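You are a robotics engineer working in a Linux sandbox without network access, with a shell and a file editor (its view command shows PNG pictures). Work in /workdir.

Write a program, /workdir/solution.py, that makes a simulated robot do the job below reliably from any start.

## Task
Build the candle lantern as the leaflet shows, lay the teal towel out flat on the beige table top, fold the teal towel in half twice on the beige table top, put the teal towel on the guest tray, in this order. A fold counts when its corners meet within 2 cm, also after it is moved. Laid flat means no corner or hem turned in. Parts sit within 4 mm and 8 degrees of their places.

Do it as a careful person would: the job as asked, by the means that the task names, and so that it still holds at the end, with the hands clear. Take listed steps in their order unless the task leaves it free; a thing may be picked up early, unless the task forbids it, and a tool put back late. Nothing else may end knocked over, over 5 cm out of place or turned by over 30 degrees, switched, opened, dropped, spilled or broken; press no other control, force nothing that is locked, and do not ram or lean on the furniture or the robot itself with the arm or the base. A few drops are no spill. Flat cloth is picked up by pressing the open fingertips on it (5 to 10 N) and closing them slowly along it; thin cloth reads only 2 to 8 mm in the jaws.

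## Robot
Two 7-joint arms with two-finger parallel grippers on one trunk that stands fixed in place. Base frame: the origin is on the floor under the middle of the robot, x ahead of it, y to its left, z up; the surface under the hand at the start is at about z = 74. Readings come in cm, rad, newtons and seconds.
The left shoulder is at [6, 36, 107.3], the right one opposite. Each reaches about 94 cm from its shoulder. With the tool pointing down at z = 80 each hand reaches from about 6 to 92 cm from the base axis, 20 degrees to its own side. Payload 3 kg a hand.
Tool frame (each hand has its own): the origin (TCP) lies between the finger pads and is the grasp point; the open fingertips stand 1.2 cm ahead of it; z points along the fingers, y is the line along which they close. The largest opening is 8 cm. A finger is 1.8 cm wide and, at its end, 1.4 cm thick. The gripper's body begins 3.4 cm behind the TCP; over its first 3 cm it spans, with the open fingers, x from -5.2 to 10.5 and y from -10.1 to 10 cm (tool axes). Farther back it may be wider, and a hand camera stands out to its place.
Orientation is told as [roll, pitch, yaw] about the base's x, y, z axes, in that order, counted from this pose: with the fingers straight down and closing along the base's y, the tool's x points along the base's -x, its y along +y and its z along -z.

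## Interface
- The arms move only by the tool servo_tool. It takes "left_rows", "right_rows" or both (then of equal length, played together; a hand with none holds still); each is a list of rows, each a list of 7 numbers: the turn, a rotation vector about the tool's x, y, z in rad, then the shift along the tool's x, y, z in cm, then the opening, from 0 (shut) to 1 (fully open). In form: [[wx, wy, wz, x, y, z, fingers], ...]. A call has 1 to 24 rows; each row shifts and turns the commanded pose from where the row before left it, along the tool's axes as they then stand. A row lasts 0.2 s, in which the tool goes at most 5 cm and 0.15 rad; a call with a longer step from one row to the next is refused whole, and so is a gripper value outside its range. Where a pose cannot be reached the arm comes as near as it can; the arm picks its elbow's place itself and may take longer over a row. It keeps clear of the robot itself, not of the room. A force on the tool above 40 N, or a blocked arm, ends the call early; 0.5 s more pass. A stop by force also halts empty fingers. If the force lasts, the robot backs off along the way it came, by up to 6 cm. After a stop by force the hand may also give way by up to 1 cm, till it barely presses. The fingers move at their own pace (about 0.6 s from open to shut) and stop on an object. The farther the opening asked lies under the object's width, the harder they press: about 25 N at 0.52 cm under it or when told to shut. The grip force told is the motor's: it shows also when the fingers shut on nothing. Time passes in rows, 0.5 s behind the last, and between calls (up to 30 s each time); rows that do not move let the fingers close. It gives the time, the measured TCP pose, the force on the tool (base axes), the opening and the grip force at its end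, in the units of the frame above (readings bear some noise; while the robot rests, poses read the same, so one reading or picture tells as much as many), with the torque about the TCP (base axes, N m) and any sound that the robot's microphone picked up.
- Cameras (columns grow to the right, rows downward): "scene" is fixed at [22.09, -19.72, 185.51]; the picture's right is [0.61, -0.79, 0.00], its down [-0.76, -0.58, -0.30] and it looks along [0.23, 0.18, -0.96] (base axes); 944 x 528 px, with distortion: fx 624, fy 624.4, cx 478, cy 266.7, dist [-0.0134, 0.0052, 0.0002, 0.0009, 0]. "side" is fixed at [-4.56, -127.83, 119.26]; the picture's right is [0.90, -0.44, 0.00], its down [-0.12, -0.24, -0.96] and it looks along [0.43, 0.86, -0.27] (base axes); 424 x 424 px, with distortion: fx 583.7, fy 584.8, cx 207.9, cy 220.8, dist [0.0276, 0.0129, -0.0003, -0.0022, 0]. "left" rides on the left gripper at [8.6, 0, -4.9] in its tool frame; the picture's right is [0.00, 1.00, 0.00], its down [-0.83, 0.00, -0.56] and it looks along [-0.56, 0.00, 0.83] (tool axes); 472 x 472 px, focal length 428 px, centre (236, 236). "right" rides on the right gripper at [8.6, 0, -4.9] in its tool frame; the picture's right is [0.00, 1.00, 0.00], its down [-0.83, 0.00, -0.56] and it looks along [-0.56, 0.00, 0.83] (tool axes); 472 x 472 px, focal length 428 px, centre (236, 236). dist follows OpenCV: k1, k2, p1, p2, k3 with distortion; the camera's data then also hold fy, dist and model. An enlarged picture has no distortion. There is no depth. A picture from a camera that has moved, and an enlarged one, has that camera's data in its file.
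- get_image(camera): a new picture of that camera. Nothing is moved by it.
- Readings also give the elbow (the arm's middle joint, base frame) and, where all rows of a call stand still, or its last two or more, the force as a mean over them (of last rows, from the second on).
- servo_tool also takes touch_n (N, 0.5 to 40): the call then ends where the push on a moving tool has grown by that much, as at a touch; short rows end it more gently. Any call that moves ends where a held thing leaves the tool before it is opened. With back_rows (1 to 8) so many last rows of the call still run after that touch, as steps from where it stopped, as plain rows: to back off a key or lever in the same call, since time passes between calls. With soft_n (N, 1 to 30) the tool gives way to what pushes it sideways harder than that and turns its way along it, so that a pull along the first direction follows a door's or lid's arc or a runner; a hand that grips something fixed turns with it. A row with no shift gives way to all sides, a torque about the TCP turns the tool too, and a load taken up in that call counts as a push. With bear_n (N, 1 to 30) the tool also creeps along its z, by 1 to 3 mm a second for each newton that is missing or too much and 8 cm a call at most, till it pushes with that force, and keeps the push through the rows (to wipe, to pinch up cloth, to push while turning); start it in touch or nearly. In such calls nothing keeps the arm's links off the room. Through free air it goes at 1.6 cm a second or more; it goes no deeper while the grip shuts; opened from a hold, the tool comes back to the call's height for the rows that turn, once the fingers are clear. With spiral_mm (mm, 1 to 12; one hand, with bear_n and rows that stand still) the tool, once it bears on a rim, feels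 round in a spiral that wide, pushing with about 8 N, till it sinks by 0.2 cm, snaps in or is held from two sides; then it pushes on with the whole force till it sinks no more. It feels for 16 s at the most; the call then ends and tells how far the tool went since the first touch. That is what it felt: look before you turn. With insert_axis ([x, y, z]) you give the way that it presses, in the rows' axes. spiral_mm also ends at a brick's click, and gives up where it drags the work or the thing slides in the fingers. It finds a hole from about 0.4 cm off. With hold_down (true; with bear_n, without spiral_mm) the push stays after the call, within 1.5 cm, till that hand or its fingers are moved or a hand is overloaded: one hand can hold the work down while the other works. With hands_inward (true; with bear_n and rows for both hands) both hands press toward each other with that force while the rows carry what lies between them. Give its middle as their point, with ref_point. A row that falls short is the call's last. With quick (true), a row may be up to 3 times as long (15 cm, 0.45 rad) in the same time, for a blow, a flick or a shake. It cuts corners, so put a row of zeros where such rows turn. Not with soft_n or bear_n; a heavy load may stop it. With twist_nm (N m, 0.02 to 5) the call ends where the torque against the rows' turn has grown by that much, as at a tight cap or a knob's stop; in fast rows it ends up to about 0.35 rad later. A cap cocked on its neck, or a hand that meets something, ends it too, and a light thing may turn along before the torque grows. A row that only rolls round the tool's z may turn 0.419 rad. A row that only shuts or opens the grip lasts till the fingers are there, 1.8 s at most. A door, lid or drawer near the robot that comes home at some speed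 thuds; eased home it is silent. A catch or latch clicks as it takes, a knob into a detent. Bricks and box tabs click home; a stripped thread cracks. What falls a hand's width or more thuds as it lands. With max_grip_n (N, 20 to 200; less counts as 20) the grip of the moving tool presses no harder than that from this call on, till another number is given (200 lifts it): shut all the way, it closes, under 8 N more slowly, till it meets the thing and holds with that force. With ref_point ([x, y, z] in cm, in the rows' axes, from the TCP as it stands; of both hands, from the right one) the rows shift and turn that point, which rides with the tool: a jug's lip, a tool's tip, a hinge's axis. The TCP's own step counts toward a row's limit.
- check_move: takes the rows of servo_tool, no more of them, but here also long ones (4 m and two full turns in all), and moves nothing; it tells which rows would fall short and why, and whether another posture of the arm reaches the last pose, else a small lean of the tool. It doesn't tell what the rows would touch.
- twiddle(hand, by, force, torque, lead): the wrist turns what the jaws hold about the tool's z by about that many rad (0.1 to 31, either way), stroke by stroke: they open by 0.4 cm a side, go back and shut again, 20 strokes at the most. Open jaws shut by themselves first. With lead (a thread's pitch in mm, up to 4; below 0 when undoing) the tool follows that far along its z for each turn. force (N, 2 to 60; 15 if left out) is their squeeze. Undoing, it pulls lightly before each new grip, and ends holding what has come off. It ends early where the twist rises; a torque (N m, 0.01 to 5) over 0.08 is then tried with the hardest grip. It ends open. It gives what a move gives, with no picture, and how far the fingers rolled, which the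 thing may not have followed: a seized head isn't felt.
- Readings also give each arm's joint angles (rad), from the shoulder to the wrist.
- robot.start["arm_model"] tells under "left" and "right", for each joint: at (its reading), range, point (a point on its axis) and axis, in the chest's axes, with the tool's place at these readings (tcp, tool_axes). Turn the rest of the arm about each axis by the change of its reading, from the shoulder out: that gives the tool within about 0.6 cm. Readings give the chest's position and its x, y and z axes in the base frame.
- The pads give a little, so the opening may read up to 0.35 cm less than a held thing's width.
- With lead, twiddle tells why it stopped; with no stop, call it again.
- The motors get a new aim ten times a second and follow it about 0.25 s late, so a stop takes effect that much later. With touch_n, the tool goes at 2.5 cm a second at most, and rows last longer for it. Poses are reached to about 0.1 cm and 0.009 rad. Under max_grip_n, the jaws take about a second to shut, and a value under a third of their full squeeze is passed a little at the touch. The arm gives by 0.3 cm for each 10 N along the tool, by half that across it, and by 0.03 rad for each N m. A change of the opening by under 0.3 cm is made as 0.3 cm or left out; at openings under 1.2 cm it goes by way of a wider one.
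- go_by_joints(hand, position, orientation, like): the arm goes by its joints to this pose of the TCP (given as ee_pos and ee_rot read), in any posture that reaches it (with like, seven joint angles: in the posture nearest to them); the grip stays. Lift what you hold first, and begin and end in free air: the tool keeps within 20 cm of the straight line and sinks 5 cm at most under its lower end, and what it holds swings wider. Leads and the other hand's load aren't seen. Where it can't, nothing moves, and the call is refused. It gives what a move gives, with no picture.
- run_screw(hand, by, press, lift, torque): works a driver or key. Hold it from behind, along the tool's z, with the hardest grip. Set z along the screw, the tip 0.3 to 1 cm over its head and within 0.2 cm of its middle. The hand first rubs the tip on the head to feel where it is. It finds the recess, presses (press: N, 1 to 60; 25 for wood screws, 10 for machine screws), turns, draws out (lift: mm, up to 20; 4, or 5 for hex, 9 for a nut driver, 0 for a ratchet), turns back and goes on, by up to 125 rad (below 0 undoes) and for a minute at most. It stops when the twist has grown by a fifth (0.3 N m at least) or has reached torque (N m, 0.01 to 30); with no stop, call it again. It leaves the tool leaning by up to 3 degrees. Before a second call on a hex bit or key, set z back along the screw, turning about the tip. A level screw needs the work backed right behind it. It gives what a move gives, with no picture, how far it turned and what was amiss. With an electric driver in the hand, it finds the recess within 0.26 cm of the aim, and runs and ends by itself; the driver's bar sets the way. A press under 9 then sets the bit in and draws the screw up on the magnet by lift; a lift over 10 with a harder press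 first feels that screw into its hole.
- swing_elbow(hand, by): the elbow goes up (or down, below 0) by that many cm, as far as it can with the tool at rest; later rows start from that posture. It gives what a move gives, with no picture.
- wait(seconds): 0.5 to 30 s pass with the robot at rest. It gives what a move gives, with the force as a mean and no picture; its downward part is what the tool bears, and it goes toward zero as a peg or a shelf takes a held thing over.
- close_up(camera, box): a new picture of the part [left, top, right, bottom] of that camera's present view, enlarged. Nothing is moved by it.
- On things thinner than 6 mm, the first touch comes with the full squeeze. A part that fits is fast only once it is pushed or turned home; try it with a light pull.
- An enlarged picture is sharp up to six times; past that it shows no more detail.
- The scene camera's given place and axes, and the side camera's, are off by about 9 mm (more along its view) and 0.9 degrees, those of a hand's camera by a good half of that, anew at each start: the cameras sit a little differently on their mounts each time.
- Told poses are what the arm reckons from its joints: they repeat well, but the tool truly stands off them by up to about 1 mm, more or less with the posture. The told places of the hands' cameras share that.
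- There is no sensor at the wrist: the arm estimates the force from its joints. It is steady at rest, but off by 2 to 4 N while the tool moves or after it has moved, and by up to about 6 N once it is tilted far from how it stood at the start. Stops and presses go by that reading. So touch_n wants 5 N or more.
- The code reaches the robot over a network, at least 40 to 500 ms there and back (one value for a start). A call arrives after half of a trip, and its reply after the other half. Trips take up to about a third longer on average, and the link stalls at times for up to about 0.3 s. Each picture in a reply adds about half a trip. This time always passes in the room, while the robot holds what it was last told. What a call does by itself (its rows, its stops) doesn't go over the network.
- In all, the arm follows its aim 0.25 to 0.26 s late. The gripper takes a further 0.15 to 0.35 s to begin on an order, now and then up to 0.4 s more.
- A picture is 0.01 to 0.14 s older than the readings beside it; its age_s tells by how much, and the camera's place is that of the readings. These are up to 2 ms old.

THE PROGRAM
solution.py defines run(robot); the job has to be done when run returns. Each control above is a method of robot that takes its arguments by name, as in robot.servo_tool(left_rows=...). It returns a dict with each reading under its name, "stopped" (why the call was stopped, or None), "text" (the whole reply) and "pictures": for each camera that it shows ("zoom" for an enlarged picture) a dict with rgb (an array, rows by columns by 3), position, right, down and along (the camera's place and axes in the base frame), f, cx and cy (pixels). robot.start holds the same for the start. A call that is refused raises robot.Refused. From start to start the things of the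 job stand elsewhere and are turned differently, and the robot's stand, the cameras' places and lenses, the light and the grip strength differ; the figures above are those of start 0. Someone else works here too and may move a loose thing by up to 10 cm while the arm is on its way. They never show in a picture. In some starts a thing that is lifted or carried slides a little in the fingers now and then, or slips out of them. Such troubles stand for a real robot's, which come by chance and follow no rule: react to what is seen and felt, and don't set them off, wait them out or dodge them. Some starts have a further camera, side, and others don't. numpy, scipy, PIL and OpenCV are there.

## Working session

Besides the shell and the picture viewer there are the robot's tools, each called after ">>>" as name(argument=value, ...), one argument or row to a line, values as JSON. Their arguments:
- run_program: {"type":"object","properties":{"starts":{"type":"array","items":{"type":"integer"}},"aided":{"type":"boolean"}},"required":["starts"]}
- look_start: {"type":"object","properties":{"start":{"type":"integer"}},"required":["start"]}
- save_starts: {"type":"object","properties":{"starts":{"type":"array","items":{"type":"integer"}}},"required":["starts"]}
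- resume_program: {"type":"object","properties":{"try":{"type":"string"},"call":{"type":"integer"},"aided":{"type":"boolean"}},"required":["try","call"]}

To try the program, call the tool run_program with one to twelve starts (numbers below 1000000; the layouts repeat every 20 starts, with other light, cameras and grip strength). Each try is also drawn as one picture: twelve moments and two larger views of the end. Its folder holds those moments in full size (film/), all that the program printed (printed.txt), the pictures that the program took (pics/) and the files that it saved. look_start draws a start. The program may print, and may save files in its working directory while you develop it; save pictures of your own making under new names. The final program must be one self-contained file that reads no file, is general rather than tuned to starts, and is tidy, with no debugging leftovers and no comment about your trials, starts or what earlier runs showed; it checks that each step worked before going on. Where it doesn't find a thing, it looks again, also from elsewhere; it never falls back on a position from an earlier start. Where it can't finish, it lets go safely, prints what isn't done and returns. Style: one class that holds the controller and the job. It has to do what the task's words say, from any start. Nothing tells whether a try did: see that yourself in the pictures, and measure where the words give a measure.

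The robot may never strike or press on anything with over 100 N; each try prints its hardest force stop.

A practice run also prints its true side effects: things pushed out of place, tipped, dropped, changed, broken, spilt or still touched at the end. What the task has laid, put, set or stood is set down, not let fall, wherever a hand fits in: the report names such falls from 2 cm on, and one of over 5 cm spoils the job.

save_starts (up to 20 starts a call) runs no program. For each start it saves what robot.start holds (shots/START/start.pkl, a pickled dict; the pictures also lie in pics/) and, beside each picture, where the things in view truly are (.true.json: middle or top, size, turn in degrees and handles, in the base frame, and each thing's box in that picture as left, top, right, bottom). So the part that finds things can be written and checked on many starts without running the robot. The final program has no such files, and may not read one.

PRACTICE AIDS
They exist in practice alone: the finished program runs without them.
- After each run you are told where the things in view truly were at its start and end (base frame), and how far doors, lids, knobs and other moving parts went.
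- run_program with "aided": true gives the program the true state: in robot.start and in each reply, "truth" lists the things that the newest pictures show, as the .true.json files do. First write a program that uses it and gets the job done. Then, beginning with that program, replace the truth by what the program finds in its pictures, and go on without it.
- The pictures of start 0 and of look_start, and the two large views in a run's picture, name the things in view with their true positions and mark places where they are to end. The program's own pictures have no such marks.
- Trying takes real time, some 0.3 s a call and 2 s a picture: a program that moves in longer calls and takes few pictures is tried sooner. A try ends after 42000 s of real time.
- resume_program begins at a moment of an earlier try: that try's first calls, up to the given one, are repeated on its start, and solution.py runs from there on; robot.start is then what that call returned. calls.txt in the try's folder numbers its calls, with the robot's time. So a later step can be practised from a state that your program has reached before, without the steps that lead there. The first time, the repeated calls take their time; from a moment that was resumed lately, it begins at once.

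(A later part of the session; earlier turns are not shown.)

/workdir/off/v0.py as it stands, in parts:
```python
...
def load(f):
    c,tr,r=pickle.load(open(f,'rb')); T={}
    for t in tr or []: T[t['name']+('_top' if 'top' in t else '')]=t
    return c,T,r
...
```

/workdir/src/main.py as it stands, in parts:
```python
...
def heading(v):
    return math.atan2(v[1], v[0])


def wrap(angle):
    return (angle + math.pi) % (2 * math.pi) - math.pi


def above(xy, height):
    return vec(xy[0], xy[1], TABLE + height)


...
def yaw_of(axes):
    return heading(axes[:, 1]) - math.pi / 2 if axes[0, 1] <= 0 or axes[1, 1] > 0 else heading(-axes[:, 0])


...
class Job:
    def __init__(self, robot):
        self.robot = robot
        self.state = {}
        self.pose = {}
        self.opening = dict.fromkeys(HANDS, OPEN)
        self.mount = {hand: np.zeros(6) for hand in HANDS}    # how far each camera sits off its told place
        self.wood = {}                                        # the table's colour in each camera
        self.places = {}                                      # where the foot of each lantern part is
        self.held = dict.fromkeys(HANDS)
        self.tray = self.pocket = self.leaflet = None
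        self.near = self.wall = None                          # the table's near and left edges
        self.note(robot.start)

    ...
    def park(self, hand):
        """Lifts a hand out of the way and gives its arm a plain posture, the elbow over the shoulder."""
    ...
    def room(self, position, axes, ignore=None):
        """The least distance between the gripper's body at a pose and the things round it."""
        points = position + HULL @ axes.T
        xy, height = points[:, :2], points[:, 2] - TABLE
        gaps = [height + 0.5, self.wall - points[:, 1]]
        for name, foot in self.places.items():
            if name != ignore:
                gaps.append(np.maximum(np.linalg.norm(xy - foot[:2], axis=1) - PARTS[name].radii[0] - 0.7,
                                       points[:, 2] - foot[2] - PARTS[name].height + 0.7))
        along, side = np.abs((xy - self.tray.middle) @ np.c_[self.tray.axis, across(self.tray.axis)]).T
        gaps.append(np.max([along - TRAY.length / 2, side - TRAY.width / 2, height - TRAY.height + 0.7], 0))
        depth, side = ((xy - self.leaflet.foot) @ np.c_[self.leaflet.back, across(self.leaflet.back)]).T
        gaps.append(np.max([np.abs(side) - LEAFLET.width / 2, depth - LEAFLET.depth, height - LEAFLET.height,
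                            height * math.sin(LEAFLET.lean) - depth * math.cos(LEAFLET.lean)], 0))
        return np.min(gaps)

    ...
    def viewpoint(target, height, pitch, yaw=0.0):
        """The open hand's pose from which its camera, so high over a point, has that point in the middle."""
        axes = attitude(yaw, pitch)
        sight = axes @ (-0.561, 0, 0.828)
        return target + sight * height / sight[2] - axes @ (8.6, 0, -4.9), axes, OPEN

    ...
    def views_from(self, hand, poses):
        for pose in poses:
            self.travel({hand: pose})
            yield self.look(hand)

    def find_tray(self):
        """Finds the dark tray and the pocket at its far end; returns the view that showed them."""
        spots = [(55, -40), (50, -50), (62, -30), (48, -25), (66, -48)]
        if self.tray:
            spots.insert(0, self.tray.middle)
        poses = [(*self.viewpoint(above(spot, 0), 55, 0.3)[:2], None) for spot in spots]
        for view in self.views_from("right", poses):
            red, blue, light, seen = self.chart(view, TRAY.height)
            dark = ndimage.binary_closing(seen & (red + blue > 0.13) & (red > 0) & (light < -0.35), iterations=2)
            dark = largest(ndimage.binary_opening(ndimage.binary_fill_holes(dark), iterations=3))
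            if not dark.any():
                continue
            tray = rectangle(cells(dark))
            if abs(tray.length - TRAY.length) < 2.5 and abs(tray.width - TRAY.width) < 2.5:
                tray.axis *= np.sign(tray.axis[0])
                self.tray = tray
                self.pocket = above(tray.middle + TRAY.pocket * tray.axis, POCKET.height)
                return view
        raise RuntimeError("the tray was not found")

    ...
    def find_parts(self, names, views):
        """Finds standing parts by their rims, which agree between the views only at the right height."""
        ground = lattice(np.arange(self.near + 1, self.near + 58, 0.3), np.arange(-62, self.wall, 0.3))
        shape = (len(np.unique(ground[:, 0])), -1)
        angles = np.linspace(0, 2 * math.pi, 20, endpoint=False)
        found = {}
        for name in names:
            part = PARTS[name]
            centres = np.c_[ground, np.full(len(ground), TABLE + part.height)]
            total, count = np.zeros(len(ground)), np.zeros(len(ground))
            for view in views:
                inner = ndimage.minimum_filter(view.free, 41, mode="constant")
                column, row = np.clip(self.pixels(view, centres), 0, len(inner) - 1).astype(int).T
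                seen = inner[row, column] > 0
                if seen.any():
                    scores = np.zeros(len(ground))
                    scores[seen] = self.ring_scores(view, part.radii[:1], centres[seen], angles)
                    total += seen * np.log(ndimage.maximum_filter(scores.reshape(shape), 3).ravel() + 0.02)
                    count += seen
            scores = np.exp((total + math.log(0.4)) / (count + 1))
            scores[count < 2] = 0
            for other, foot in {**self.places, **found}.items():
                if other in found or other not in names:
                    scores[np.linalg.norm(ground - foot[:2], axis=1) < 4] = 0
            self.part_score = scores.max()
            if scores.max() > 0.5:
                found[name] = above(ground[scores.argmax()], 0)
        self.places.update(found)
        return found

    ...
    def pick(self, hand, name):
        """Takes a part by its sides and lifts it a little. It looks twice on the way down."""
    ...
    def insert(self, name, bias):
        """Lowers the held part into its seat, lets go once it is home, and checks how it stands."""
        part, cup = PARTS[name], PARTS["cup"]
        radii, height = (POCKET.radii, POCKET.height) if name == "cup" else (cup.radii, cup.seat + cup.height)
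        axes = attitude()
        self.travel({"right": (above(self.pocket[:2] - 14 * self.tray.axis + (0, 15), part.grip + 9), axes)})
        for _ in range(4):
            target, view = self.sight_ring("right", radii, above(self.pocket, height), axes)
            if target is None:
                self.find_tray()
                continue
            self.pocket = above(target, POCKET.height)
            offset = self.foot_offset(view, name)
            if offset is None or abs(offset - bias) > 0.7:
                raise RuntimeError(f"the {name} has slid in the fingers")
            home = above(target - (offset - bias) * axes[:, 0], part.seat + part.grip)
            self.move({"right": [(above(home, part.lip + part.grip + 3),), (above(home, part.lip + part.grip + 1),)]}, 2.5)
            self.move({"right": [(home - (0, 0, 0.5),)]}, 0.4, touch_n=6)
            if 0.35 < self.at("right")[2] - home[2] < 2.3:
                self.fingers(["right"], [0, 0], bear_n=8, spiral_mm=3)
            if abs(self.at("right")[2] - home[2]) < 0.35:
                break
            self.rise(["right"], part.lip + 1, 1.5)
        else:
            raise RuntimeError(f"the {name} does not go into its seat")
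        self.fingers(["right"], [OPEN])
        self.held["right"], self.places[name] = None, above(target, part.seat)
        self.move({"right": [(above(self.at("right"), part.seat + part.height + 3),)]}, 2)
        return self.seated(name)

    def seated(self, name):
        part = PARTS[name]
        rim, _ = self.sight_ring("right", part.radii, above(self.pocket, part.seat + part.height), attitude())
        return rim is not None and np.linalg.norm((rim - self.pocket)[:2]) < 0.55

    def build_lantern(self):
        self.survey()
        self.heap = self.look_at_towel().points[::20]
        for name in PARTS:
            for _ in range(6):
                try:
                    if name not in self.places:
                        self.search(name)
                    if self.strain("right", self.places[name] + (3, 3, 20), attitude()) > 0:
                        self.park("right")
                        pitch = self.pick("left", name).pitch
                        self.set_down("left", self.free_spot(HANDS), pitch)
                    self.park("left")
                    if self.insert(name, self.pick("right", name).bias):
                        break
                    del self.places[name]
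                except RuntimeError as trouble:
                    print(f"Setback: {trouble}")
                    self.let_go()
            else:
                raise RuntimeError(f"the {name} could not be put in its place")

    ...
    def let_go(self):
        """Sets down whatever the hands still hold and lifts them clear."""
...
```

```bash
        goals = {hand: [(self.at(hand) + (0, 0, 2.5),)] for hand in grips}
        try:
            self.move(goals, 1.5)
        except RuntimeError:
            self.move(goals, 1.5)
        missed = [hand for hand in grips if self.gap(hand) < {1: 0.15, 2: 0.85, 4: 1.3}[layers]]
        for hand in missed:
            self.held[hand] = None
        return missed

    def release(self, hands, opening=4.0, pull=vec(0, 0)):
        self.play({hand: [(self.at(hand) + (*(pull * share), 0), self.pose[hand][1], opening * share)
                          for share in (1 / 3, 2 / 3, 1, 1)] for hand in hands})
        for hand in hands:
            self.held[hand] = None
        self.rise(hands, 8)

    def check_hold(self, hands):
        if any(self.gap(hand) < 0.1 for hand in hands):
            raise RuntimeError("the towel slipped out of the fingers")

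    def tip_grip(self, hand, tip, closing, inset=3.2, turn=0.0):
        """Where and how to pinch a tip, the fingers closing about along the given direction."""
        xy = tip.point + inset * tip.inward
        yaws = {}
        for flip, (skew, cost) in itertools.product((-1, 1), ((0, 0), (-0.4, 1), (0.4, 1), (-0.8, 2), (0.8, 2), (1.57, 3))):
            yaw = wrap(heading(closing) + flip * math.pi / 2 + skew)
            yaws[yaw] = cost + 0.5 * abs(wrap(yaw + turn + 0.3)) + 3 * max(0, abs(wrap(yaw + turn)) - 1.9)
        stance = self.stance(hand, above(xy, 1.6), yaws)
        stance.xy = xy
        return stance

    def take_tip(self, hand, tip):
        """Pinches a tip of the towel after a closer look; returns the way the cloth ran from it."""
        for attempt in range(4):
            grip = self.tip_grip(hand, tip, tip.inward)
            self.travel({hand: (above(tip.point + 2 * tip.inward, 16), grip.axes, OPEN)})
            towel = self.find_towel(self.look(hand))
            tips = [seen for seen in (towel.tips if towel else []) if np.linalg.norm(seen.point - tip.point) < 4 + attempt]
            if not tips:
                break
            tip = min(tips, key=lambda seen: np.linalg.norm(seen.point - tip.point) + seen.angle / 30)
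            grip = self.tip_grip(hand, tip, across(tip.inward) if attempt % 2 else tip.inward, 3.2 + 0.6 * attempt)
            if not self.pinch({hand: (grip.xy, grip.axes)}, 6.0 if attempt else 5.0):
                return wrap(heading(tip.inward) - grip.yaw)
        raise RuntimeError("a tip of the towel could not be pinched")

    def stretch(self, span, yaws):
        """Lifts the towel with both hands and draws it taut; returns how far apart the hands are."""
        bench = self.bench
        self.move({hand: [(above(self.at(hand), max(12, self.at(hand)[2] - TABLE)),),
                          (above((bench.near + 22, bench.middle + SIDE[hand] * span / 2), 34), attitude(yaws[hand]))]
                   for hand in HANDS})
        for _ in range(3):
            self.check_hold(HANDS)
            self.move({hand: [(above((bench.near + 22, bench.middle + SIDE[hand] * 27), 34),)] for hand in HANDS},
                      0.5, touch_n=5)
            span = self.at("left")[1] - self.at("right")[1]
            if span > 53 or self.state["right_wrist_force"][1] - self.state["left_wrist_force"][1] > 4:
                break
        self.check_hold(HANDS)
        return span

    def drape(self, ends, way, length, run, low):
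        """Lays hanging cloth of that length down while drawing it along a way; ends maps each hand to the
        spot and axes where it stops. The hem meets the table in motion, so that it trails out."""
        self.move({hand: [(above(self.at(hand), max(length + 2, self.at(hand)[2] - TABLE)),),
                          (above(xy - way * run, length + 1.2), axes)] for hand, (xy, axes) in ends.items()}, 3)
        self.note(self.robot.wait(seconds=1.5))
        self.check_hold(ends)
        curve = [(run - 3, length + 0.3), (run - 11, length - 2.5), (min(0.45 * length, 0.4 * run), 0.6 * length),
                 (3, low + 2.2), (0, low)]
        self.move({hand: [(above(xy - way * back, height),) for back, height in curve]
                   for hand, (xy, _) in ends.items()}, 4.8)

    def spread(self, span, yaws):
        """Lays the towel, held taut in both hands, out on the bench from the far side to the near."""
        bench, ends = self.bench, {}
        for hand in HANDS:
            xy = vec(bench.near + 2.5, bench.middle + SIDE[hand] * (span - 1.2) / 2)
            ends[hand] = xy, self.stance(hand, above(xy, 2.4), {yaws[hand]: 0}).axes
        self.drape(ends, vec(-1, 0), 26.5, min(33, bench.far - bench.near - 3), 2.4)
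        self.release(HANDS)

    def spread_by_diagonal(self, towel):
        """Hangs the towel by a tip and takes the tip that hangs lowest, till both are opposite corners."""
        bench = self.bench
        x, y = max(bench.near + 16, 46), bench.middle

        def hand_for(tip):
            return "left" if tip.point[1] > y + 4 else "right"

        if not towel.tips:
            raise RuntimeError("the towel shows no tip to take")
        tip = min(towel.tips, key=lambda tip: tip.angle / 25 + self.tip_grip(hand_for(tip), tip, tip.inward).cost)
        hand = hand_for(tip)
        self.park(OTHER[hand])
        runs = {hand: self.take_tip(hand, tip)}
        self.rise([hand], 6)
        for _ in range(4):
            free, side = OTHER[hand], SIDE[hand]
            paths = {hand: [(above((x, y - side * 8), 58), attitude(0, -0.9))]}
            if self.held[free]:
                paths[free] = [(above((x, y - side * 22), 22), attitude())]
                self.move(paths)
                self.move({free: [(self.at(free) + (0, -side * 3, 2), None, 5.0)]})
                self.held[free] = None
                self.park(free)
            else:
                self.move(paths)
                self.note(self.robot.wait(seconds=0.5))
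            self.move({hand: [(above((x, y + side * 6), 40), attitude(0, -0.6)), (above((x, y + side * 27), 22), attitude())],
                       free: [(), self.viewpoint(above((x, y - side * 6), 0), 40, 0.3)]})
            self.check_hold([hand])
            tail = self.find_towel(self.look(free))
            if not tail or not tail.tips:
                raise RuntimeError("the towel's hanging end was not found")
            runs[free] = self.take_tip(free, min(tail.tips, key=lambda tip: side * tip.point[1]))
            yaws = {key: float(np.clip(wrap(-SIDE[key] * math.pi / 2 - runs[key]), -1.5, 1.5)) for key in HANDS}
            span = self.stretch(np.linalg.norm(self.at("left") - self.at("right")), yaws)
            if span > 45:
                break
            hand = free
        self.spread(span, yaws)

    def long_edge(self, towel):
        """The two tips that most look like the ends of a long edge, with a grip for each; or None."""
        choices = []
        for left, right in itertools.permutations([tip for tip in towel.tips if tip.angle < 130], 2):
            edge = left.point - right.point
            misfit = np.linalg.norm(edge) - TOWEL.length
            if edge[1] > 25 and -5 < misfit < 2.5:
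                turn = math.pi / 2 - heading(edge)
                tips = {"left": left, "right": right}
                grips = {hand: self.tip_grip(hand, tips[hand], across(edge), turn=turn) for hand in HANDS}
                cost = abs(misfit) + sum(abs(tips[hand].angle - 95) / 10 + grips[hand].cost / 2 for hand in HANDS)
                choices.append(Record(cost=cost + 0.02 * (left.point[0] + right.point[0]), tips=tips, grips=grips, turn=turn))
        return min(choices, key=lambda choice: choice.cost, default=None)

    def spread_by_edge(self, edge):
        grips = {hand: (grip.xy, grip.axes) for hand, grip in edge.grips.items()}
        self.travel({hand: (above(xy, 20), axes, 5.0) for hand, (xy, axes) in grips.items()})
        missed = HANDS
        for extra in (0, 0.9, 1.8):
            missed = self.pinch({hand: (grips[hand][0] + extra * edge.tips[hand].inward, grips[hand][1])
                                 for hand in missed}, 5.0 + extra / 2, start=4.5)
            if not missed:
                break
        else:
            raise RuntimeError("a corner of the towel could not be pinched")
        yaws = {hand: wrap(grip.yaw + edge.turn) for hand, grip in edge.grips.items()}
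        self.spread(self.stretch(min(np.linalg.norm(self.at("left") - self.at("right")), 38), yaws), yaws)

    def lies_flat(self, towel):
        """Whether the outline is that of the whole towel, with four square corners, all on the table."""
        box = towel.box
        corners = [box.middle + a * box.length / 2 * box.axis + b * box.width / 2 * across(box.axis)
                   for a in (-1, 1) for b in (-1, 1)]
        square = all(any(tip.angle < 118 and np.linalg.norm(tip.point - corner) < 2.2 for tip in towel.tips)
                     for corner in corners)
        return (square and towel.area > 0.965 * TOWEL.length * TOWEL.width and abs(box.axis[1]) > 0.85
                and towel.points[:, 0].min() > self.near - 0.3)

    def flatten(self):
        """Spreads the towel till it lies flat; returns its outline."""
        edge_tries = 0
        for _ in range(10):
            towel = self.look_at_towel()
            if self.lies_flat(towel):
                return towel
            try:
                edge = self.long_edge(towel) if edge_tries < 3 else None
                edge_tries = edge_tries + 1 if edge else 0
                if edge:
                    self.spread_by_edge(edge)
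                else:
                    self.spread_by_diagonal(towel)
            except RuntimeError as trouble:
                print(f"Setback: {trouble}")
                self.let_go()
        raise RuntimeError("the towel could not be laid flat")

    @staticmethod
    def midline(towel, along):
        """The point half way across the towel, so far to the left of its middle; and its long axis."""
        axis = towel.box.axis * np.sign(towel.box.axis[1])
        lengthwise, crosswise = ((towel.points - towel.box.middle) @ np.c_[axis, across(axis)]).T
        band = crosswise[np.abs(lengthwise - along) < 2]
        return towel.box.middle + along * axis + band.mean() * across(axis), axis

    def check_fold(self, towel, length, width):
        if not (-3 < towel.box.length - length < 2.2 and -2 < towel.box.width - width < 2.0
                and towel.area > 0.88 * towel.box.length * towel.box.width):
            raise RuntimeError(f"the folded towel measures {towel.box.length:.1f} by {towel.box.width:.1f} cm")

    def fold_lengthwise(self, towel):
        """Lifts the towel by its long midline, so that it hangs double, and lays it down so."""
        bench, grips, ends = self.bench, {}, {}
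        reach, nose = TOWEL.length / 2 - 4, max(self.near + 7, 37)
        for hand in HANDS:
            xy, axis = self.midline(towel, SIDE[hand] * reach)
            grips[hand] = xy - TUNE.shift1 * across(axis), attitude(heading(axis) - math.pi)
            ends[hand] = vec(nose, bench.middle + SIDE[hand] * reach), attitude(-math.pi / 2)
        self.travel({hand: (above(xy, 18), axes, TUNE.gap1) for hand, (xy, axes) in grips.items()})
        if self.pinch(grips, TUNE.gap1, start=3.2):
            raise RuntimeError("the towel's midline could not be pinched")
        self.drape(ends, vec(-1, 0), 14.6, min(23.6, bench.far - 2 - nose), 3.0)
        self.release(HANDS, pull=vec(-TUNE.pull1, 0))
        strip = self.look_at_towel(vec(nose + 7, bench.middle), 54)
        self.check_fold(strip, TOWEL.length, TOWEL.width / 2)
        return strip

    def fold_crosswise(self, strip):
        """Lifts the strip by its middle and lays it down with the new fold toward the tray."""
        middle, axis = self.midline(strip, 0)
        xy = middle + TUNE.shift2 * axis - TUNE.hem2 * across(axis)
        axes = attitude(heading(axis) - math.pi / 2)
        self.travel({"right": (above(xy, 16), axes, TUNE.gap2)})
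        if self.pinch({"right": (xy, axes)}, TUNE.gap2, TUNE.force2, layers=2, start=3.8):
            raise RuntimeError("the pinch did not take both layers")
        end = vec(xy[0], self.bench.right + 8)
        self.drape({"right": (end, attitude())}, vec(0, -1), 22.4, min(31.4, 17 - end[1]), TUNE.end2)
        self.release(["right"], 5.0, vec(0, -TUNE.pull2))
        packet = self.look_at_towel(end + (0, 10), 42)
        self.check_fold(packet, TOWEL.length / 2, TOWEL.width / 2)
        return packet

    def put_on_tray(self, packet):
        """Lifts the folded towel near its fold and lays it into the tray's bay, away from the lantern."""
        xy, axis = self.midline(packet, 7 - packet.box.length / 2)
        axes = attitude(heading(axis) - math.pi / 2)
        self.travel({"right": (above(xy, 16), axes, 7.4)})
        if self.pinch({"right": (xy, axes)}, 7.4, 11.0, layers=4, start=5.5):
            raise RuntimeError("the pinch did not take all four layers")
        bay = self.tray.middle + TRAY.bay * self.tray.axis

        def over_bay(along, height):
            return above(bay + along * self.tray.axis, height)

        self.move({"right": [(above(xy + 2 * axis, 9),), (above(xy + 5 * axis, 19),),
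                             (over_bay(2, 20) + (0, 12, 0), attitude(heading(self.tray.axis) - math.pi / 2)),
                             (over_bay(4, 19.5),), (over_bay(7, 18.2),)]}, 2.5)
        self.note(self.robot.wait(seconds=1.5))
        self.check_hold(["right"])
        self.move({"right": [(over_bay(*point),) for point in ((5.5, 17.4), (0.5, 14.7), (-3.8, 7.5), (-5.2, 5.2))]}, 3)
        self.move({"right": [(over_bay(-5.2, 3.4),)]}, 0.5, touch_n=7)
        self.fingers(["right"], [0, 0, *np.linspace(2.4, OPEN, 10), OPEN], bear_n=7)
        self.held["right"] = None
        self.rise(["right"], 8, 2)
        packet = self.look_at_towel(bay, 42)
        self.check_fold(packet, TOWEL.length / 2, TOWEL.width / 2)
        extent = np.abs((packet.points - bay) @ np.c_[self.tray.axis, across(self.tray.axis)]).max(0)
        if np.any(extent > np.array(TRAY.bay_size) / 2 + 1):
            raise RuntimeError("the towel does not lie within the tray")

    def serve_towel(self):
        for _ in range(4):
            towel = self.flatten()
            try:
                self.put_on_tray(self.fold_crosswise(self.fold_lengthwise(towel)))
                return
            except RuntimeError as trouble:
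                print(f"Setback: {trouble}")
                self.let_go()
        raise RuntimeError("the towel could not be folded and laid on the tray")

    # ------------------------------------------------------------------ the job

    def let_go(self):
        """Sets down whatever the hands still hold and lifts them clear."""
        for hand in HANDS:
            if self.gap(hand) < 0.1:
                self.held[hand] = None
            if self.held[hand] in PARTS:
                self.set_down(hand, self.free_spot([hand]), math.asin(-self.pose[hand][1][0, 2]))
        holding = [hand for hand in HANDS if self.held[hand]]
        if holding:
            bench = self.bench
            spots = {hand: (bench.near + 10, bench.middle + SIDE[hand] * 14) for hand in holding}
            self.travel({hand: (above(xy, 20), attitude()) for hand, xy in spots.items()})
            self.move({hand: [(above(xy, 4),)] for hand, xy in spots.items()}, 0.5, touch_n=8)
            self.release(holding)
        for hand in HANDS:
            if self.at(hand)[2] < TABLE + 16:
                if 0.1 < self.gap(hand) < OPEN - 0.5:
                    self.fingers([hand], [min(OPEN, self.gap(hand) + 3)])
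                self.rise([hand], 10)

    def run(self):
        steps = [("the lantern", self.build_lantern), ("the towel", self.serve_towel)]
        while steps:
            try:
                steps[0][1]()
                steps.pop(0)
            except (RuntimeError, self.robot.Refused) as trouble:
                print(f"Not done: {' and '.join(name for name, _ in steps)} ({trouble}).")
                self.let_go()
                return
        self.park("right")
        print("Done: the lantern is built and the folded towel lies on the tray.")


def run(robot):
    Job(robot).run()
E
cat > dev/spy.py <<'E'


# ---------------- development logging ----------------
import sys as _sys, pickle as _pickle, traceback as _tb, time as _time
def _f(x,n=2):
    if isinstance(x,(float,np.floating)): return f'{x:.{n}f}'
    if isinstance(x,np.ndarray): return '['+' '.join(_f(float(v),n) for v in x.ravel())+']' if x.size<=8 else '#'
    if isinstance(x,Record):
        if hasattr(x,'picture'): return f'v{x.n}'
        if hasattr(x,'area'): return f'towel(area {x.area:.0f} {x.box.length:.1f}x{x.box.width:.1f} at {_f(x.box.middle,1)} ax {_f(x.box.axis)} {"" if x.whole else "CUT "}tips '+' '.join(f'{_f(t.point,0)}{t.angle:.0f}' for t in x.tips[:7])+')'
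        return '('+' '.join(f'{k}={_f(v,n)}' for k,v in vars(x).items() if k not in('axes','grips'))+')'
    if isinstance(x,dict): return '{'+' '.join(f'{str(k)[:3]}:{_f(v,n)}' for k,v in x.items())+'}'
    if isinstance(x,(list,tuple)): return '('+' '.join(_f(v,n) for v in x[:8])+')'
    return str(x)
class _Spy:
    def __init__(s,r):
        s.r=r; s.start=r.start; s.Refused=r.Refused; s.truth={}; s.n=0; s.calls=0; s.take(r.start); s.stack=[]; s.job=None
    def take(s,x):
        for t in x.get('truth') or []: s.truth[t['name']+('_top' if 'top' in t else '')]=t
    def __getattr__(s,name):
        def call(**k):
            s.calls+=1; x=getattr(s.r,name)(**k); s.take(x)
            if name=='get_image':
                s.n+=1; p=dict(x['pictures'][k['camera']]); tag=s.stack[-2] if len(s.stack)>1 else 'x'
                _pickle.dump((p,x.get('truth'),{**{a:b for a,b in s.job.state.items() if a not in('pictures','truth','arm_model')},'hand':k['camera'],'mount':dict(s.job.mount),'wood':dict(s.job.wood)}),open(f'p{s.n:03d}_{tag}_{k["camera"][0]}.pkl','wb'))
            elif x.get('stopped') and 'as was asked' not in x['stopped']: print(f'   !! #{s.calls} {x["stopped"][:110]}')
            return x
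        return call
def _tw(spy):
    t=spy.truth.get('teal towel',{}); K=np.array(t.get('own_corners') or [[0,0,0]]*4)
    return ' '.join(_f(k-[0,0,74],1) for k in K)+f" open {t.get('lies_open')}"
def _wrap(name,truth=None,pose=False):
    fn=getattr(Job,name)
    def w(self,*a,**k):
        spy=self.robot; spy.stack.append(name); out='?'
        try:
            r=fn(self,*a,**k); out=_f(r); 
            if name=='look': r.n=spy.n
            return r
        except RuntimeError as e: out='RAISED '+str(e)[:60]; raise
        finally:
            spy.stack.pop()
            if name!='look':
                st=self.state; ex=truth(self,spy,*a) if truth else ''
                if pose: ex+=' | '+' '.join(f"{h[0].upper()}{_f(np.array(st[h+'_ee_pos']),1)} g{st[h+'_finger_gap']} f{_f(np.array(st[h+'_wrist_force']),0)}" for h in HANDS if self.at(h)[2]<110 or self.held[h])
                print(f"{st['t']:.0f}s #{spy.calls} {' '*len(spy.stack)}{name} {' '.join(_f(x,1) for x in a if isinstance(x,(str,float)) or hasattr(x,'picture'))} -> {out} {ex}",flush=True)
    setattr(Job,name,w)
_N={'cup':'brass candle cup','candle':'votive candle','chimney':'amber glass chimney'}
def _tp(spy,n):
    t=spy.truth.get(_N.get(n,n)); return f"T{t['centre']} tilt {t.get('tilt')} yaw {t.get('yaw')}" if t else ''
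_fl=Job.look
def _look(self,hand):
    spy=self.robot; spy.stack.append('look'); v=_fl(self,hand); spy.stack.pop(); v.n=spy.n; return v
Job.look=_look
_wrap('find_tray',lambda j,s:_f(j.tray)+_tp(s,'guest tray'))
_wrap('find_edges',lambda j,s,v:f"near {j.near:.1f} wall {j.wall:.1f} T{s.truth.get('beige table top_top',{}).get('top')}")
_wrap('find_leaflet',lambda j,s,v:_f(j.leaflet)+_tp(s,'leaflet'))
_wrap('find_parts',lambda j,s,n,v:' '.join(_tp(s,k).split(' tilt')[0] for k in n))
_wrap('calibrate',lambda j,s,h,*a:_f(j.mount[h],3))
_wrap('fit_ring'); _wrap('foot_offset'); _wrap('sight_ring'); _wrap('search'); _wrap('free_spot'); _wrap('part_views'); _wrap('survey')
_wrap('pick',lambda j,s,h,n:_tp(s,n),True); _wrap('set_down',None,True); _wrap('insert',lambda j,s,n,b:_tp(s,n)+_tp(s,'guest tray'),True)
_wrap('look_at_towel',lambda j,s,*a:f'v{s.n} T '+_tw(s)); _wrap('pinch',None,True); _wrap('take_tip',lambda j,s,*a:_tw(s)); _wrap('stretch',None,True); _wrap('drape',None,True)
for _n in('long_edge','lies_flat','spread_by_diagonal','spread_by_edge','fold_lengthwise','fold_crosswise','put_on_tray','let_go','seated'): _wrap(_n)
_fg=Job.fingers
def _fingers(self,hands,op,**o):
    p=self.at('right').copy(); r=_fg(self,hands,op,**o)
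    if 'spiral_mm' in o: print('   SPIRAL from',_f(p),'by',_f(self.at('right')-p))
    return r
Job.fingers=_fingers
_mv=Job.move
def _move(self,paths,*a,**o):
    r=_mv(self,paths,*a,**o)
    for h,p in paths.items():
        g=[w[0] for w in p if len(w) and w[0] is not None]
        if g and 'touch_n' not in o and np.linalg.norm(g[-1]-self.at(h))>1: print('   SHORT',h,self.robot.stack[-1:],_f(g[-1],1),_f(self.at(h),1),self.state[h+'_joint angles'])
    if self.state['left_elbow'][1]>(self.wall or 60)-9: print('   ELBOW',self.state['left_elbow'])
    return r
Job.move=_move
def _job(j): j.run()
def run(robot):
    out=_sys.stdout; _sys.stdout=open('log.txt','w'); spy=_Spy(robot); j=spy.job=Job(spy); t0=_time.time()
    try: _job(j)
    except Exception: _tb.print_exc(file=_sys.stdout)
    print('END',j.state['t'],'real',int(_time.time()-t0)); _sys.stdout.close(); _sys.stdout=out
E
cat > tools/build.sh <<'E'
cd /workdir; cat src/main.py dev/spy.py "$@" > solution.py
E
cat > dev/x1.py <<'E'
def _job(j):
    j.survey(); j.look_at_towel()
E
sh tools/build.sh dev/x1.py
```

```text
(no output)
```

```bash
cd /workdir; python - <<'E'
s=open('src/main.py').read()
def rep(a,b):
    global s
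    assert s.count(a)==1,(s.count(a),a); s=s.replace(a,b)
rep("return heading(axes[:, 1]) - math.pi / 2 if axes[0, 1] <= 0 or axes[1, 1] > 0 else heading(-axes[:, 0])","return wrap(heading(axes[:, 1]) - math.pi / 2)")
rep("math.asin(-self.pose[hand][1][0, 2])","math.asin(self.pose[hand][1][2, 0])")
rep("poses = [(*self.viewpoint(above(spot, 0), 55, 0.3)[:2], None) for spot in spots]\n        for view in self.views_from(\"right\", poses):","for view in self.views_from(\"right\", [self.viewpoint(above(spot, 0), 55, 0.3) for spot in spots]):")
rep("""        gaps = [height + 0.5, self.wall - points[:, 1]]
""","""        gaps = [height + 0.5, self.wall - points[:, 1],
                np.maximum(np.linalg.norm(xy - self.pocket[:2], axis=1) - 4, height - 10)]
""")
rep("""            if target is None:
                self.find_tray()
                continue
""","""            if target is None:
                raise RuntimeError(f"the seat of the {name} is no longer where it was")
""")
rep("""                    if self.insert(name, self.pick("right", name).bias):
                        break
                    del self.places[name]
                except RuntimeError as trouble:
                    print(f"Setback: {trouble}")
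                    self.let_go()
""","""                    self.insert(name, self.pick("right", name).bias)
                    break
                except RuntimeError as trouble:
                    print(f"Setback: {trouble}")
                    self.let_go()
                    self.park("left")
                    self.find_tray()
""")
rep("""        return self.seated(name)
""","""        if not self.seated(name):
            raise RuntimeError(f"the {name} does not stand in its seat")
        del self.places[name]
""")
rep("""            scores[count < 2] = 0
""","""            scores[(count < 2) | (np.linalg.norm(ground - self.pocket[:2], axis=1) < 5)] = 0
""")
rep("""        self.tray = self.pocket = self.leaflet = None""","""        self.tray = self.pocket = self.leaflet = self.heap = None""")
rep("            self.part_score = scores.max()\n","            print('   score',name,round(scores.max(),2))\n")
open('src/main.py','w').write(s)
E
cat > tools/mock.py <<'E'
# crude kinematic stand-in with a painter's renderer, to catch crashes before a real run
import pickle,json,glob,sys,runpy,os,numpy as np,cv2,math
from scipy.spatial.transform import Rotation as Rot
R0=np.diag([-1.,1.,-1.]); A=lambda *a:np.array(a,float)
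class Refused(Exception): pass
PP={'brass candle cup':(2.9,2.2,(150,100,20)),'votive candle':(1.85,5.2,(215,205,180)),'amber glass chimney':(2.6,8.4,(170,90,30))}
class M:
    Refused=Refused
    def __init__(s,i):
        s.start=pickle.load(open(f'/workdir/shots/{i}/start.pkl','rb')); s.r={k:v for k,v in s.start.items() if k!='pictures'}
        T={t['name']+('_top' if 'top' in t else ''):t for f in glob.glob(f'/workdir/shots/{i}/pics/*.true.json') for t in json.load(open(f))['things']}
        s.cx,s.cy=T['beige table top_top']['top'][:2]; s.leaf=T['leaflet']; s.p={n:A(*T[n]['centre'][:2],74) for n in PP}; s.h={}; s.cloth=set()
        c=A(*T['teal towel']['centre'][:2]); s.tw=c+A((-9,-9),(-3,0),(-11,10),(0,6),(9,10),(8,-10)); s.stage=int(sys.argv[2]) if len(sys.argv)>2 else 0
        s.fail=set(map(int,sys.argv[3:])); s.ng=0
    def pose(s,h): return np.array(s.r[h+'_ee_pos']),Rot.from_euler('xyz',s.r[h+'_ee_rot']).as_matrix()@R0
    def servo_tool(s,**k):
        rel=None; s.r['stopped']=None
        for h in('left','right'):
            p,R=s.pose(h); rows=k.get(h+'_rows') or []; assert len(rows)<=24; json.dumps(k)
            for w in rows:
                q=3 if k.get("quick") else 1; assert np.linalg.norm(w[:3])<=0.15*q and np.linalg.norm(w[3:6])<=5*q and 0<=w[6]<=1,w
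                p=p+R@w[3:6]; R=R@Rot.from_rotvec(w[:3]).as_matrix(); g=w[6]*8
                if h in s.h:
                    n,o=s.h[h]; fl=74+(0 if p[1]>s.cy-22 else {2.9:.6,1.85:1,2.6:.95}[PP[n][0]]); p[2]=max(p[2],fl-o[2]); s.p[n]=p+o
                    if g>2*PP[n][0]: del s.h[h]
                    else: g=2*PP[n][0]
                elif h in s.cloth:
                    if g>2: s.cloth.discard(h); rel=p
                    else: g=1.6
                elif g==0 and s.r[h+'_finger_gap']>0:
                    s.ng+=1; n=min(PP,key=lambda n:np.linalg.norm(s.p[n][:2]-p[:2]))
                    if s.ng in s.fail: pass
                    elif np.linalg.norm(s.p[n][:2]-p[:2])<1 and 'bear_n' not in k: s.h[h]=(n,s.p[n]-p); g=2*PP[n][0]
                    elif p[2]<79: s.cloth.add(h); g=1.6
                s.r[h+'_finger_gap']=round(g,2)
            s.r[h+'_ee_pos']=[round(float(x),2) for x in p]; s.r[h+'_ee_rot']=list(Rot.from_matrix(R@R0).as_euler('xyz'))
        if rel is not None and not s.cloth:
            s.stage+=1; x=rel[0]; y=(s.r['left_ee_pos'][1]+s.r['right_ee_pos'][1])/2; B=lambda x,y,a,b:A((x,y),(x+a,y),(x+a,y+b),(x,y+b))
            s.tw=[0,A((x,y-26.7),(x+24.6,y-10.4),(x+17.7,y),(x+24.6,y+10.4),(x,y+26.7)),B(x-2,y-22.3,29.5,44.6),B(x,y-22.3,15,44.6),B(x-7.5,rel[1],15,22.5),B(x-7,rel[1]-7.5,22.5,15)][min(s.stage,5)]
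        s.r['t']+=0.5+0.2*len(k.get('left_rows') or k.get('right_rows')); return dict(s.r)
    def wait(s,seconds): return dict(s.r)
    def go_by_joints(s,hand,position,orientation,like=None):
        s.r[hand+"_ee_pos"]=list(position); s.r[hand+"_ee_rot"]=list(orientation); return dict(s.r)
    def get_image(s,camera):
        c=dict(s.start['pictures'][camera])
        if camera not in('left','right'): return {'pictures':{camera:c}}
        p,R=s.pose(camera); c.update(position=p+R@[8.6,0,-4.9],right=R@[0,1,0],down=R@[-.828,0,-.561],along=R@[-.561,0,.828]); im=np.full((472,472,3),(110,100,85),np.uint8)
        def poly(P,col):
            d=(np.array(P,float)-c['position'])@np.array([c['right'],c['down'],c['along']]).T; o=[]
            for a,b in zip(d,np.roll(d,-1,0)):
                if a[2]>1: o.append(a)
                if (a[2]>1)!=(b[2]>1): o.append(a+(b-a)*(1-a[2])/(b[2]-a[2]))
            if len(o)>2: o=np.array(o); cv2.fillPoly(im,[np.int32(16*(236+427.6*o[:,:2]/o[:,2:]))],col,cv2.LINE_AA,4)
        box=lambda x,y,a,b,z:[(x-a,y-b,z),(x+a,y-b,z),(x+a,y+b,z),(x-a,y+b,z)]; an=np.linspace(0,6.283,48); disc=lambda q,r:q+np.c_[r*np.cos(an),r*np.sin(an),0*an]
        poly(box(s.cx,s.cy,35,65,74),(195,160,112)); a=math.radians(s.leaf['yaw']+90); n=A(math.cos(a),math.sin(a),0); t=A(-n[1],n[0],0); F=A(*s.leaf['centre'][:2],74)-9.65*n; U=14*n+A(0,0,26.5)
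        poly([F-21*t,F+21*t,F+21*t+U,F-21*t+U],(200,195,180)); poly(box(s.cx-13,s.cy-34.5,17.5,11,76.2),(95,64,47)); poly(disc(A(s.cx+.5,s.cy-34.5,75.55),2.975),(60,40,30))
        poly(np.c_[s.tw,np.full(len(s.tw),74.4)],(100,130,115))
        for n,(r,H,col) in PP.items():
            for z in np.linspace(0,H,25): poly(disc(s.p[n]+[0,0,z],r),tuple(int(v*.7) for v in col))
            poly(disc(s.p[n]+[0,0,H],r),col)
            if r>2: poly(disc(s.p[n]+[0,0,H],r-.24),tuple(int(v*.6) for v in col))
        c['rgb']=im; return {'pictures':{camera:c},'stopped':None,'text':''}
os.makedirs('/tmp/mock',exist_ok=True); os.chdir('/tmp/mock'); os.system('rm -f p*.pkl')
runpy.run_path('/workdir/solution.py')['run'](M(int(sys.argv[1])))
E
sh tools/build.sh; time python tools/mock.py 0; grep -v fit_ring /tmp/mock/log.txt | cut -c1-210
```

```text
4s #3  find_tray  -> v1 (middle=[50.40 -48.50] length=35.00 width=22.00 axis=[1.00 -0.00])
4s #4  find_edges  -> None near 28.4 wall 51.0 TNone
9s #12  part_views  -> (v3 v4 v5 v6) 
9s #12  find_edges  -> None near 28.4 wall 51.0 TNone
11s #14  find_leaflet  -> 0.93 (foot=[74.40 0.80] back=[1.00 -0.03])
   score cup 0.74
   score candle 0.64
   score chimney 0.76
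11s #14  find_parts  -> {cup:[47.10 35.80 74.00] can:[33.00 17.20 74.00] chi:[50.10 21.70 74.00]}   
23s #24  calibrate right -> True [0.004 -0.007 0.072 0.000 0.000 0.000]
27s #26  find_tray  -> v13 (middle=[50.40 -48.50] length=35.00 width=22.00 axis=[1.00 -0.00])
35s #33  calibrate left -> True [0.002 0.008 0.118 0.000 -0.000 0.000]
35s #33 survey  -> None 
40s #36 look_at_towel  -> towel(area 259 20.0x19.8 at [49.3 -12.6] ax [-0.01 1.00] tips [39 -3]51 [41 -21]77 [59 -3]79 [58 -22]113 [42 -4]152) v17 T [0.0 0.0 -74.0] [0.0 0.0 -74.0] [0.0 0.0 -74.0] [0.0 0.0 -74.
45s #39  sight_ring left -> ([47.42 36.27 76.20] v18) 
50s #44 pick left cup -> (pitch=0 bias=0)  | L[47.4 36.3 77.8] g5.8 f[0 0 0]
50s #44 free_spot  -> [41.40 33.50 74.00] 
58s #49 set_down left -> None  | L[41.4 33.5 88.3] g8.0 f[0 0 0]
64s #52  sight_ring right -> ([41.39 33.52 76.20] v20) 
69s #57  foot_offset v22 cup -> 0.02 
70s #58 pick right cup -> (pitch=0 bias=0.02)  | R[41.4 33.5 77.8] g5.8 f[0 0 0]
76s #61  sight_ring right -> ([63.92 -48.50 75.55] v23) 
76s #61  foot_offset v23 cup -> 0.01 
82s #67   sight_ring right -> ([63.91 -48.49 76.80] v24) 
82s #67  seated cup -> True 
82s #67 insert cup 0.0 -> None  | R[66.4 -48.5 89.8] g8.0 f[0 0 0]
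87s #69  sight_ring right -> ([33.41 17.60 79.20] v25) 
91s #74  foot_offset v27 candle -> 0.03 
92s #75 pick right candle -> (pitch=0 bias=0.03)  | R[33.4 17.6 79.7] g3.7 f[0 0 0]
98s #78  sight_ring right -> ([63.91 -48.49 76.80] v28) 
98s #78  foot_offset v28 candle -> 0.03 
105s #84   sight_ring right -> ([63.92 -48.49 80.20] v29) 
105s #84  seated candle -> True 
105s #84 insert candle 0.0 -> None  | R[66.4 -48.5 93.2] g8.0 f[0 0 0]
109s #86  sight_ring right -> ([50.21 21.90 82.40] v30) 
114s #91  foot_offset v32 chimney -> 0.00 
115s #92 pick right chimney -> (pitch=0 bias=0.00)  | R[50.2 21.9 82.1] g5.2 f[0 0 0]
120s #95  sight_ring right -> ([63.91 -48.49 76.80] v33) 
120s #95  foot_offset v33 chimney -> -0.01 
129s #101   sight_ring right -> ([63.91 -48.49 83.35] v34) 
129s #101  seated chimney -> True 
129s #101 insert chimney 0.0 -> None  | R[66.4 -48.5 96.3] g8.0 f[0 0 0]
132s #103 look_at_towel  -> towel(area 259 20.0x19.8 at [49.3 -12.6] ax [-0.01 1.00] tips [39 -3]51 [41 -21]77 [59 -3]79 [58 -22]113 [42 -4]152) v35 T [0.0 0.0 -74.0] [0.0 0.0 -74.0] [0.0 0.0 -74.0] [0.0 0.0 -7
132s #103 lies_flat  -> False 
132s #103 long_edge  -> None 
143s #109   pinch 5.0 -> ()  | R[42.1 -4.7 78.1] g1.6 f[0 0 0]
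143s #109  take_tip right -> -1.57 [0.0 0.0 -74.0] [0.0 0.0 -74.0] [0.0 0.0 -74.0] [0.0 0.0 -74.0] open None
161s #120   pinch 5.0 -> ()  | L[57.1 -5.3 78.1] g1.6 f[0 0 0] R[47.0 -27.0 96.0] g1.6 f[0 0 0]
161s #120  take_tip left -> -1.57 [0.0 0.0 -74.0] [0.0 0.0 -74.0] [0.0 0.0 -74.0] [0.0 0.0 -74.0] open None
170s #123  stretch 29.9 -> 54.00  | L[53.0 27.0 108.0] g1.6 f[0 0 0] R[53.0 -27.0 108.0] g1.6 f[0 0 0]
175s #126  drape 26.5 2.4 -> None  | L[33.5 26.4 76.4] g1.6 f[0 0 0] R[33.5 -26.4 76.4] g1.6 f[0 0 0]
177s #128 spread_by_diagonal  -> None 
183s #131 look_at_towel  -> towel(area 844 53.0x24.6 at [45.8 0.0] ax [0.00 1.00] tips [34 26]75 [34 -26]78 [58 -10]99 [58 10]99) v39 T [0.0 0.0 -74.0] [0.0 0.0 -74.0] [0.0 0.0 -74.0] [0.0 0.0 -74.0] open None
183s #131 lies_flat  -> False 
183s #131 long_edge  -> (cost=5.07 tips={lef:(point=[58.00 10.40] inward=[-0.98 -0.20] angle=98.87) rig:(point=[33.80 -26.40] inward=[0.45 0.89] angle=78.49)} turn=0.58) 
196s #136  pinch 5.0 -> ()  | L[54.9 9.8 78.1] g1.6 f[0 0 0] R[35.2 -23.5 78.1] g1.6 f[0 0 0]
202s #138  stretch  -> 54.00  | L[53.0 27.0 108.0] g1.6 f[0 0 0] R[53.0 -27.0 108.0] g1.6 f[0 0 0]
206s #141  drape 26.5 2.4 -> None  | L[33.5 26.4 76.4] g1.6 f[0 0 0] R[33.5 -26.4 76.4] g1.6 f[0 0 0]
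209s #143 spread_by_edge  -> None 
216s #146 look_at_towel  -> towel(area 1320 44.6x29.6 at [46.3 0.0] ax [0.00 1.00] tips [32 -22]108 [32 22]108 [60 -22]146 [60 22]146) v40 T [0.0 0.0 -74.0] [0.0 0.0 -74.0] [0.0 0.0 -74.0] [0.0 0.0 -74.0] open 
216s #146 lies_flat  -> False 
216s #146 long_edge  -> (cost=5.08 tips={lef:(point=[31.60 22.00] inward=[0.73 -0.68] angle=107.92) rig:(point=[31.60 -22.00] inward=[0.73 0.68] angle=107.92)} turn=0.00) 
227s #151  pinch 5.0 -> ()  | L[33.9 19.8 78.1] g1.6 f[0 0 0] R[33.9 -19.8 78.1] g1.6 f[0 0 0]
233s #153  stretch  -> 54.00  | L[53.0 27.0 108.0] g1.6 f[0 0 0] R[53.0 -27.0 108.0] g1.6 f[0 0 0]
237s #156  drape 26.5 2.4 -> None  | L[33.5 26.4 76.4] g1.6 f[0 0 0] R[33.5 -26.4 76.4] g1.6 f[0 0 0]
240s #158 spread_by_edge  -> None 
247s #161 look_at_towel  -> towel(area 669 44.6x15.0 at [41.0 0.0] ax [0.00 1.00] tips [34 -22]108 [34 22]108 [48 -22]108 [48 22]108) v41 T [0.0 0.0 -74.0] [0.0 0.0 -74.0] [0.0 0.0 -74.0] [0.0 0.0 -74.0] open N
247s #161 lies_flat  -> False 
247s #161 long_edge  -> (cost=5.16 tips={lef:(point=[33.60 22.00] inward=[0.73 -0.68] angle=107.92) rig:(point=[33.60 -22.00] inward=[0.73 0.68] angle=107.92)} turn=0.00) 
258s #166  pinch 5.0 -> ()  | L[35.9 19.8 78.1] g1.6 f[0 0 0] R[35.9 -19.8 78.1] g1.6 f[0 0 0]
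265s #168  stretch  -> 54.00  | L[53.0 27.0 108.0] g1.6 f[0 0 0] R[53.0 -27.0 108.0] g1.6 f[0 0 0]
269s #171  drape 26.5 2.4 -> None  | L[33.5 26.4 76.4] g1.6 f[0 0 0] R[33.5 -26.4 76.4] g1.6 f[0 0 0]
271s #173 spread_by_edge  -> None 
278s #176 look_at_towel  -> towel(area 344 22.8x15.2 at [33.5 -15.1] ax [0.00 1.00] tips [26 -26]108 [41 -26]108 [41 -4]108 [26 -4]112) v42 T [0.0 0.0 -74.0] [0.0 0.0 -74.0] [0.0 0.0 -74.0] [0.0 0.0 -74.0] open
278s #176 lies_flat  -> False 
289s #182   pinch 5.0 -> ()  | R[38.7 -6.4 78.1] g1.6 f[0 0 0]
289s #182  take_tip right -> -1.57 [0.0 0.0 -74.0] [0.0 0.0 -74.0] [0.0 0.0 -74.0] [0.0 0.0 -74.0] open None
307s #193   pinch 5.0 -> ()  | L[38.7 -6.4 78.1] g1.6 f[0 0 0] R[47.0 -27.0 96.0] g1.6 f[0 0 0]
307s #193  take_tip left -> -1.57 [0.0 0.0 -74.0] [0.0 0.0 -74.0] [0.0 0.0 -74.0] [0.0 0.0 -74.0] open None
317s #196  stretch 28.6 -> 54.00  | L[53.0 27.0 108.0] g1.6 f[0 0 0] R[53.0 -27.0 108.0] g1.6 f[0 0 0]
321s #199  drape 26.5 2.4 -> None  | L[33.5 26.4 76.4] g1.6 f[0 0 0] R[33.5 -26.4 76.4] g1.6 f[0 0 0]
324s #201 spread_by_diagonal  -> None 
332s #206 look_at_towel  -> towel(area 339 22.6x15.4 at [37.8 -26.4] ax [-1.00 0.00] tips [27 -34]105 [49 -34]108 [49 -19]108 [27 -19]109) v47 T [0.0 0.0 -74.0] [0.0 0.0 -74.0] [0.0 0.0 -74.0] [0.0 0.0 -74.0] o
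332s #206 lies_flat  -> False 
332s #206 long_edge  -> None 
343s #212   pinch 5.0 -> ()  | R[46.7 -21.4 78.1] g1.6 f[0 0 0]
343s #212  take_tip right -> -1.57 [0.0 0.0 -74.0] [0.0 0.0 -74.0] [0.0 0.0 -74.0] [0.0 0.0 -74.0] open None
351s #217 spread_by_diagonal  -> RAISED the towel's hanging end was not found 
Setback: the towel's hanging end was not found
365s #224 let_go  -> None 
369s #227 look_at_towel  -> towel(area 342 22.8x15.0 at [45.3 -14.0] ax [-1.00 0.00] tips [34 -21]108 [34 -7]108 [57 -21]108 [57 -7]108) v50 T [0.0 0.0 -74.0] [0.0 0.0 -74.0] [0.0 0.0 -74.0] [0.0 0.0 -74.0] ope
369s #227 lies_flat  -> False 
369s #227 long_edge  -> None 
380s #233   pinch 5.0 -> ()  | R[36.3 -19.0 78.1] g1.6 f[0 0 0]
380s #233  take_tip right -> 1.57 [0.0 0.0 -74.0] [0.0 0.0 -74.0] [0.0 0.0 -74.0] [0.0 0.0 -74.0] open None
399s #244   pinch 5.0 -> ()  | L[36.5 -9.0 78.1] g1.6 f[0 0 0] R[47.0 -27.0 96.0] g1.6 f[0 0 0]
399s #244  take_tip left -> -1.57 [0.0 0.0 -74.0] [0.0 0.0 -74.0] [0.0 0.0 -74.0] [0.0 0.0 -74.0] open None
408s #247  stretch 27.5 -> 54.00  | L[53.0 27.0 108.0] g1.6 f[0 0 0] R[53.0 -27.0 108.0] g1.6 f[0 0 0]
412s #250  drape 26.5 2.4 -> None  | L[33.5 26.4 76.4] g1.6 f[0 0 0] R[33.5 -26.4 76.4] g1.6 f[0 0 0]
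415s #252 spread_by_diagonal  -> None 
422s #257 look_at_towel  -> towel(area 339 22.6x15.4 at [37.8 -26.4] ax [-1.00 0.00] tips [27 -34]105 [49 -34]108 [49 -19]108 [27 -19]109) v55 T [0.0 0.0 -74.0] [0.0 0.0 -74.0] [0.0 0.0 -74.0] [0.0 0.0 -74.0] o
422s #257 lies_flat  -> False 
422s #257 long_edge  -> None 
433s #263   pinch 5.0 -> ()  | R[46.7 -21.4 78.1] g1.6 f[0 0 0]
433s #263  take_tip right -> -1.57 [0.0 0.0 -74.0] [0.0 0.0 -74.0] [0.0 0.0 -74.0] [0.0 0.0 -74.0] open None
441s #268 spread_by_diagonal  -> RAISED the towel's hanging end was not found 
Setback: the towel's hanging end was not found
455s #275 let_go  -> None 
459s #278 look_at_towel  -> towel(area 342 22.8x15.0 at [45.3 -14.0] ax [-1.00 0.00] tips [34 -21]108 [34 -7]108 [57 -21]108 [57 -7]108) v58 T [0.0 0.0 -74.0] [0.0 0.0 -74.0] [0.0 0.0 -74.0] [0.0 0.0 -74.0] ope
459s #278 lies_flat  -> False 
459s #278 long_edge  -> None 
470s #284   pinch 5.0 -> ()  | R[36.3 -19.0 78.1] g1.6 f[0 0 0]
470s #284  take_tip right -> 1.57 [0.0 0.0 -74.0] [0.0 0.0 -74.0] [0.0 0.0 -74.0] [0.0 0.0 -74.0] open None
489s #295   pinch 5.0 -> ()  | L[36.5 -9.0 78.1] g1.6 f[0 0 0] R[47.0 -27.0 96.0] g1.6 f[0 0 0]
489s #295  take_tip left -> -1.57 [0.0 0.0 -74.0] [0.0 0.0 -74.0] [0.0 0.0 -74.0] [0.0 0.0 -74.0] open None
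498s #298  stretch 27.5 -> 54.00  | L[53.0 27.0 108.0] g1.6 f[0 0 0] R[53.0 -27.0 108.0] g1.6 f[0 0 0]
502s #301  drape 26.5 2.4 -> None  | L[33.5 26.4 76.4] g1.6 f[0 0 0] R[33.5 -26.4 76.4] g1.6 f[0 0 0]
505s #303 spread_by_diagonal  -> None 
512s #308 look_at_towel  -> towel(area 339 22.6x15.4 at [37.8 -26.4] ax [-1.00 0.00] tips [27 -34]105 [49 -34]108 [49 -19]108 [27 -19]109) v63 T [0.0 0.0 -74.0] [0.0 0.0 -74.0] [0.0 0.0 -74.0] [0.0 0.0 -74.0] o
512s #308 lies_flat  -> False 
512s #308 long_edge  -> None 
524s #314   pinch 5.0 -> ()  | R[46.7 -21.4 78.1] g1.6 f[0 0 0]
524s #314  take_tip right -> -1.57 [0.0 0.0 -74.0] [0.0 0.0 -74.0] [0.0 0.0 -74.0] [0.0 0.0 -74.0] open None
531s #319 spread_by_diagonal  -> RAISED the towel's hanging end was not found 
Setback: the towel's hanging end was not found
545s #326 let_go  -> None 
Not done: the towel (the towel could not be laid flat).
545s #326 let_go  -> None 
END 545.1000000000006 real 8
real	0m9.109s
user	0m12.848s
sys	0m0.791s
```

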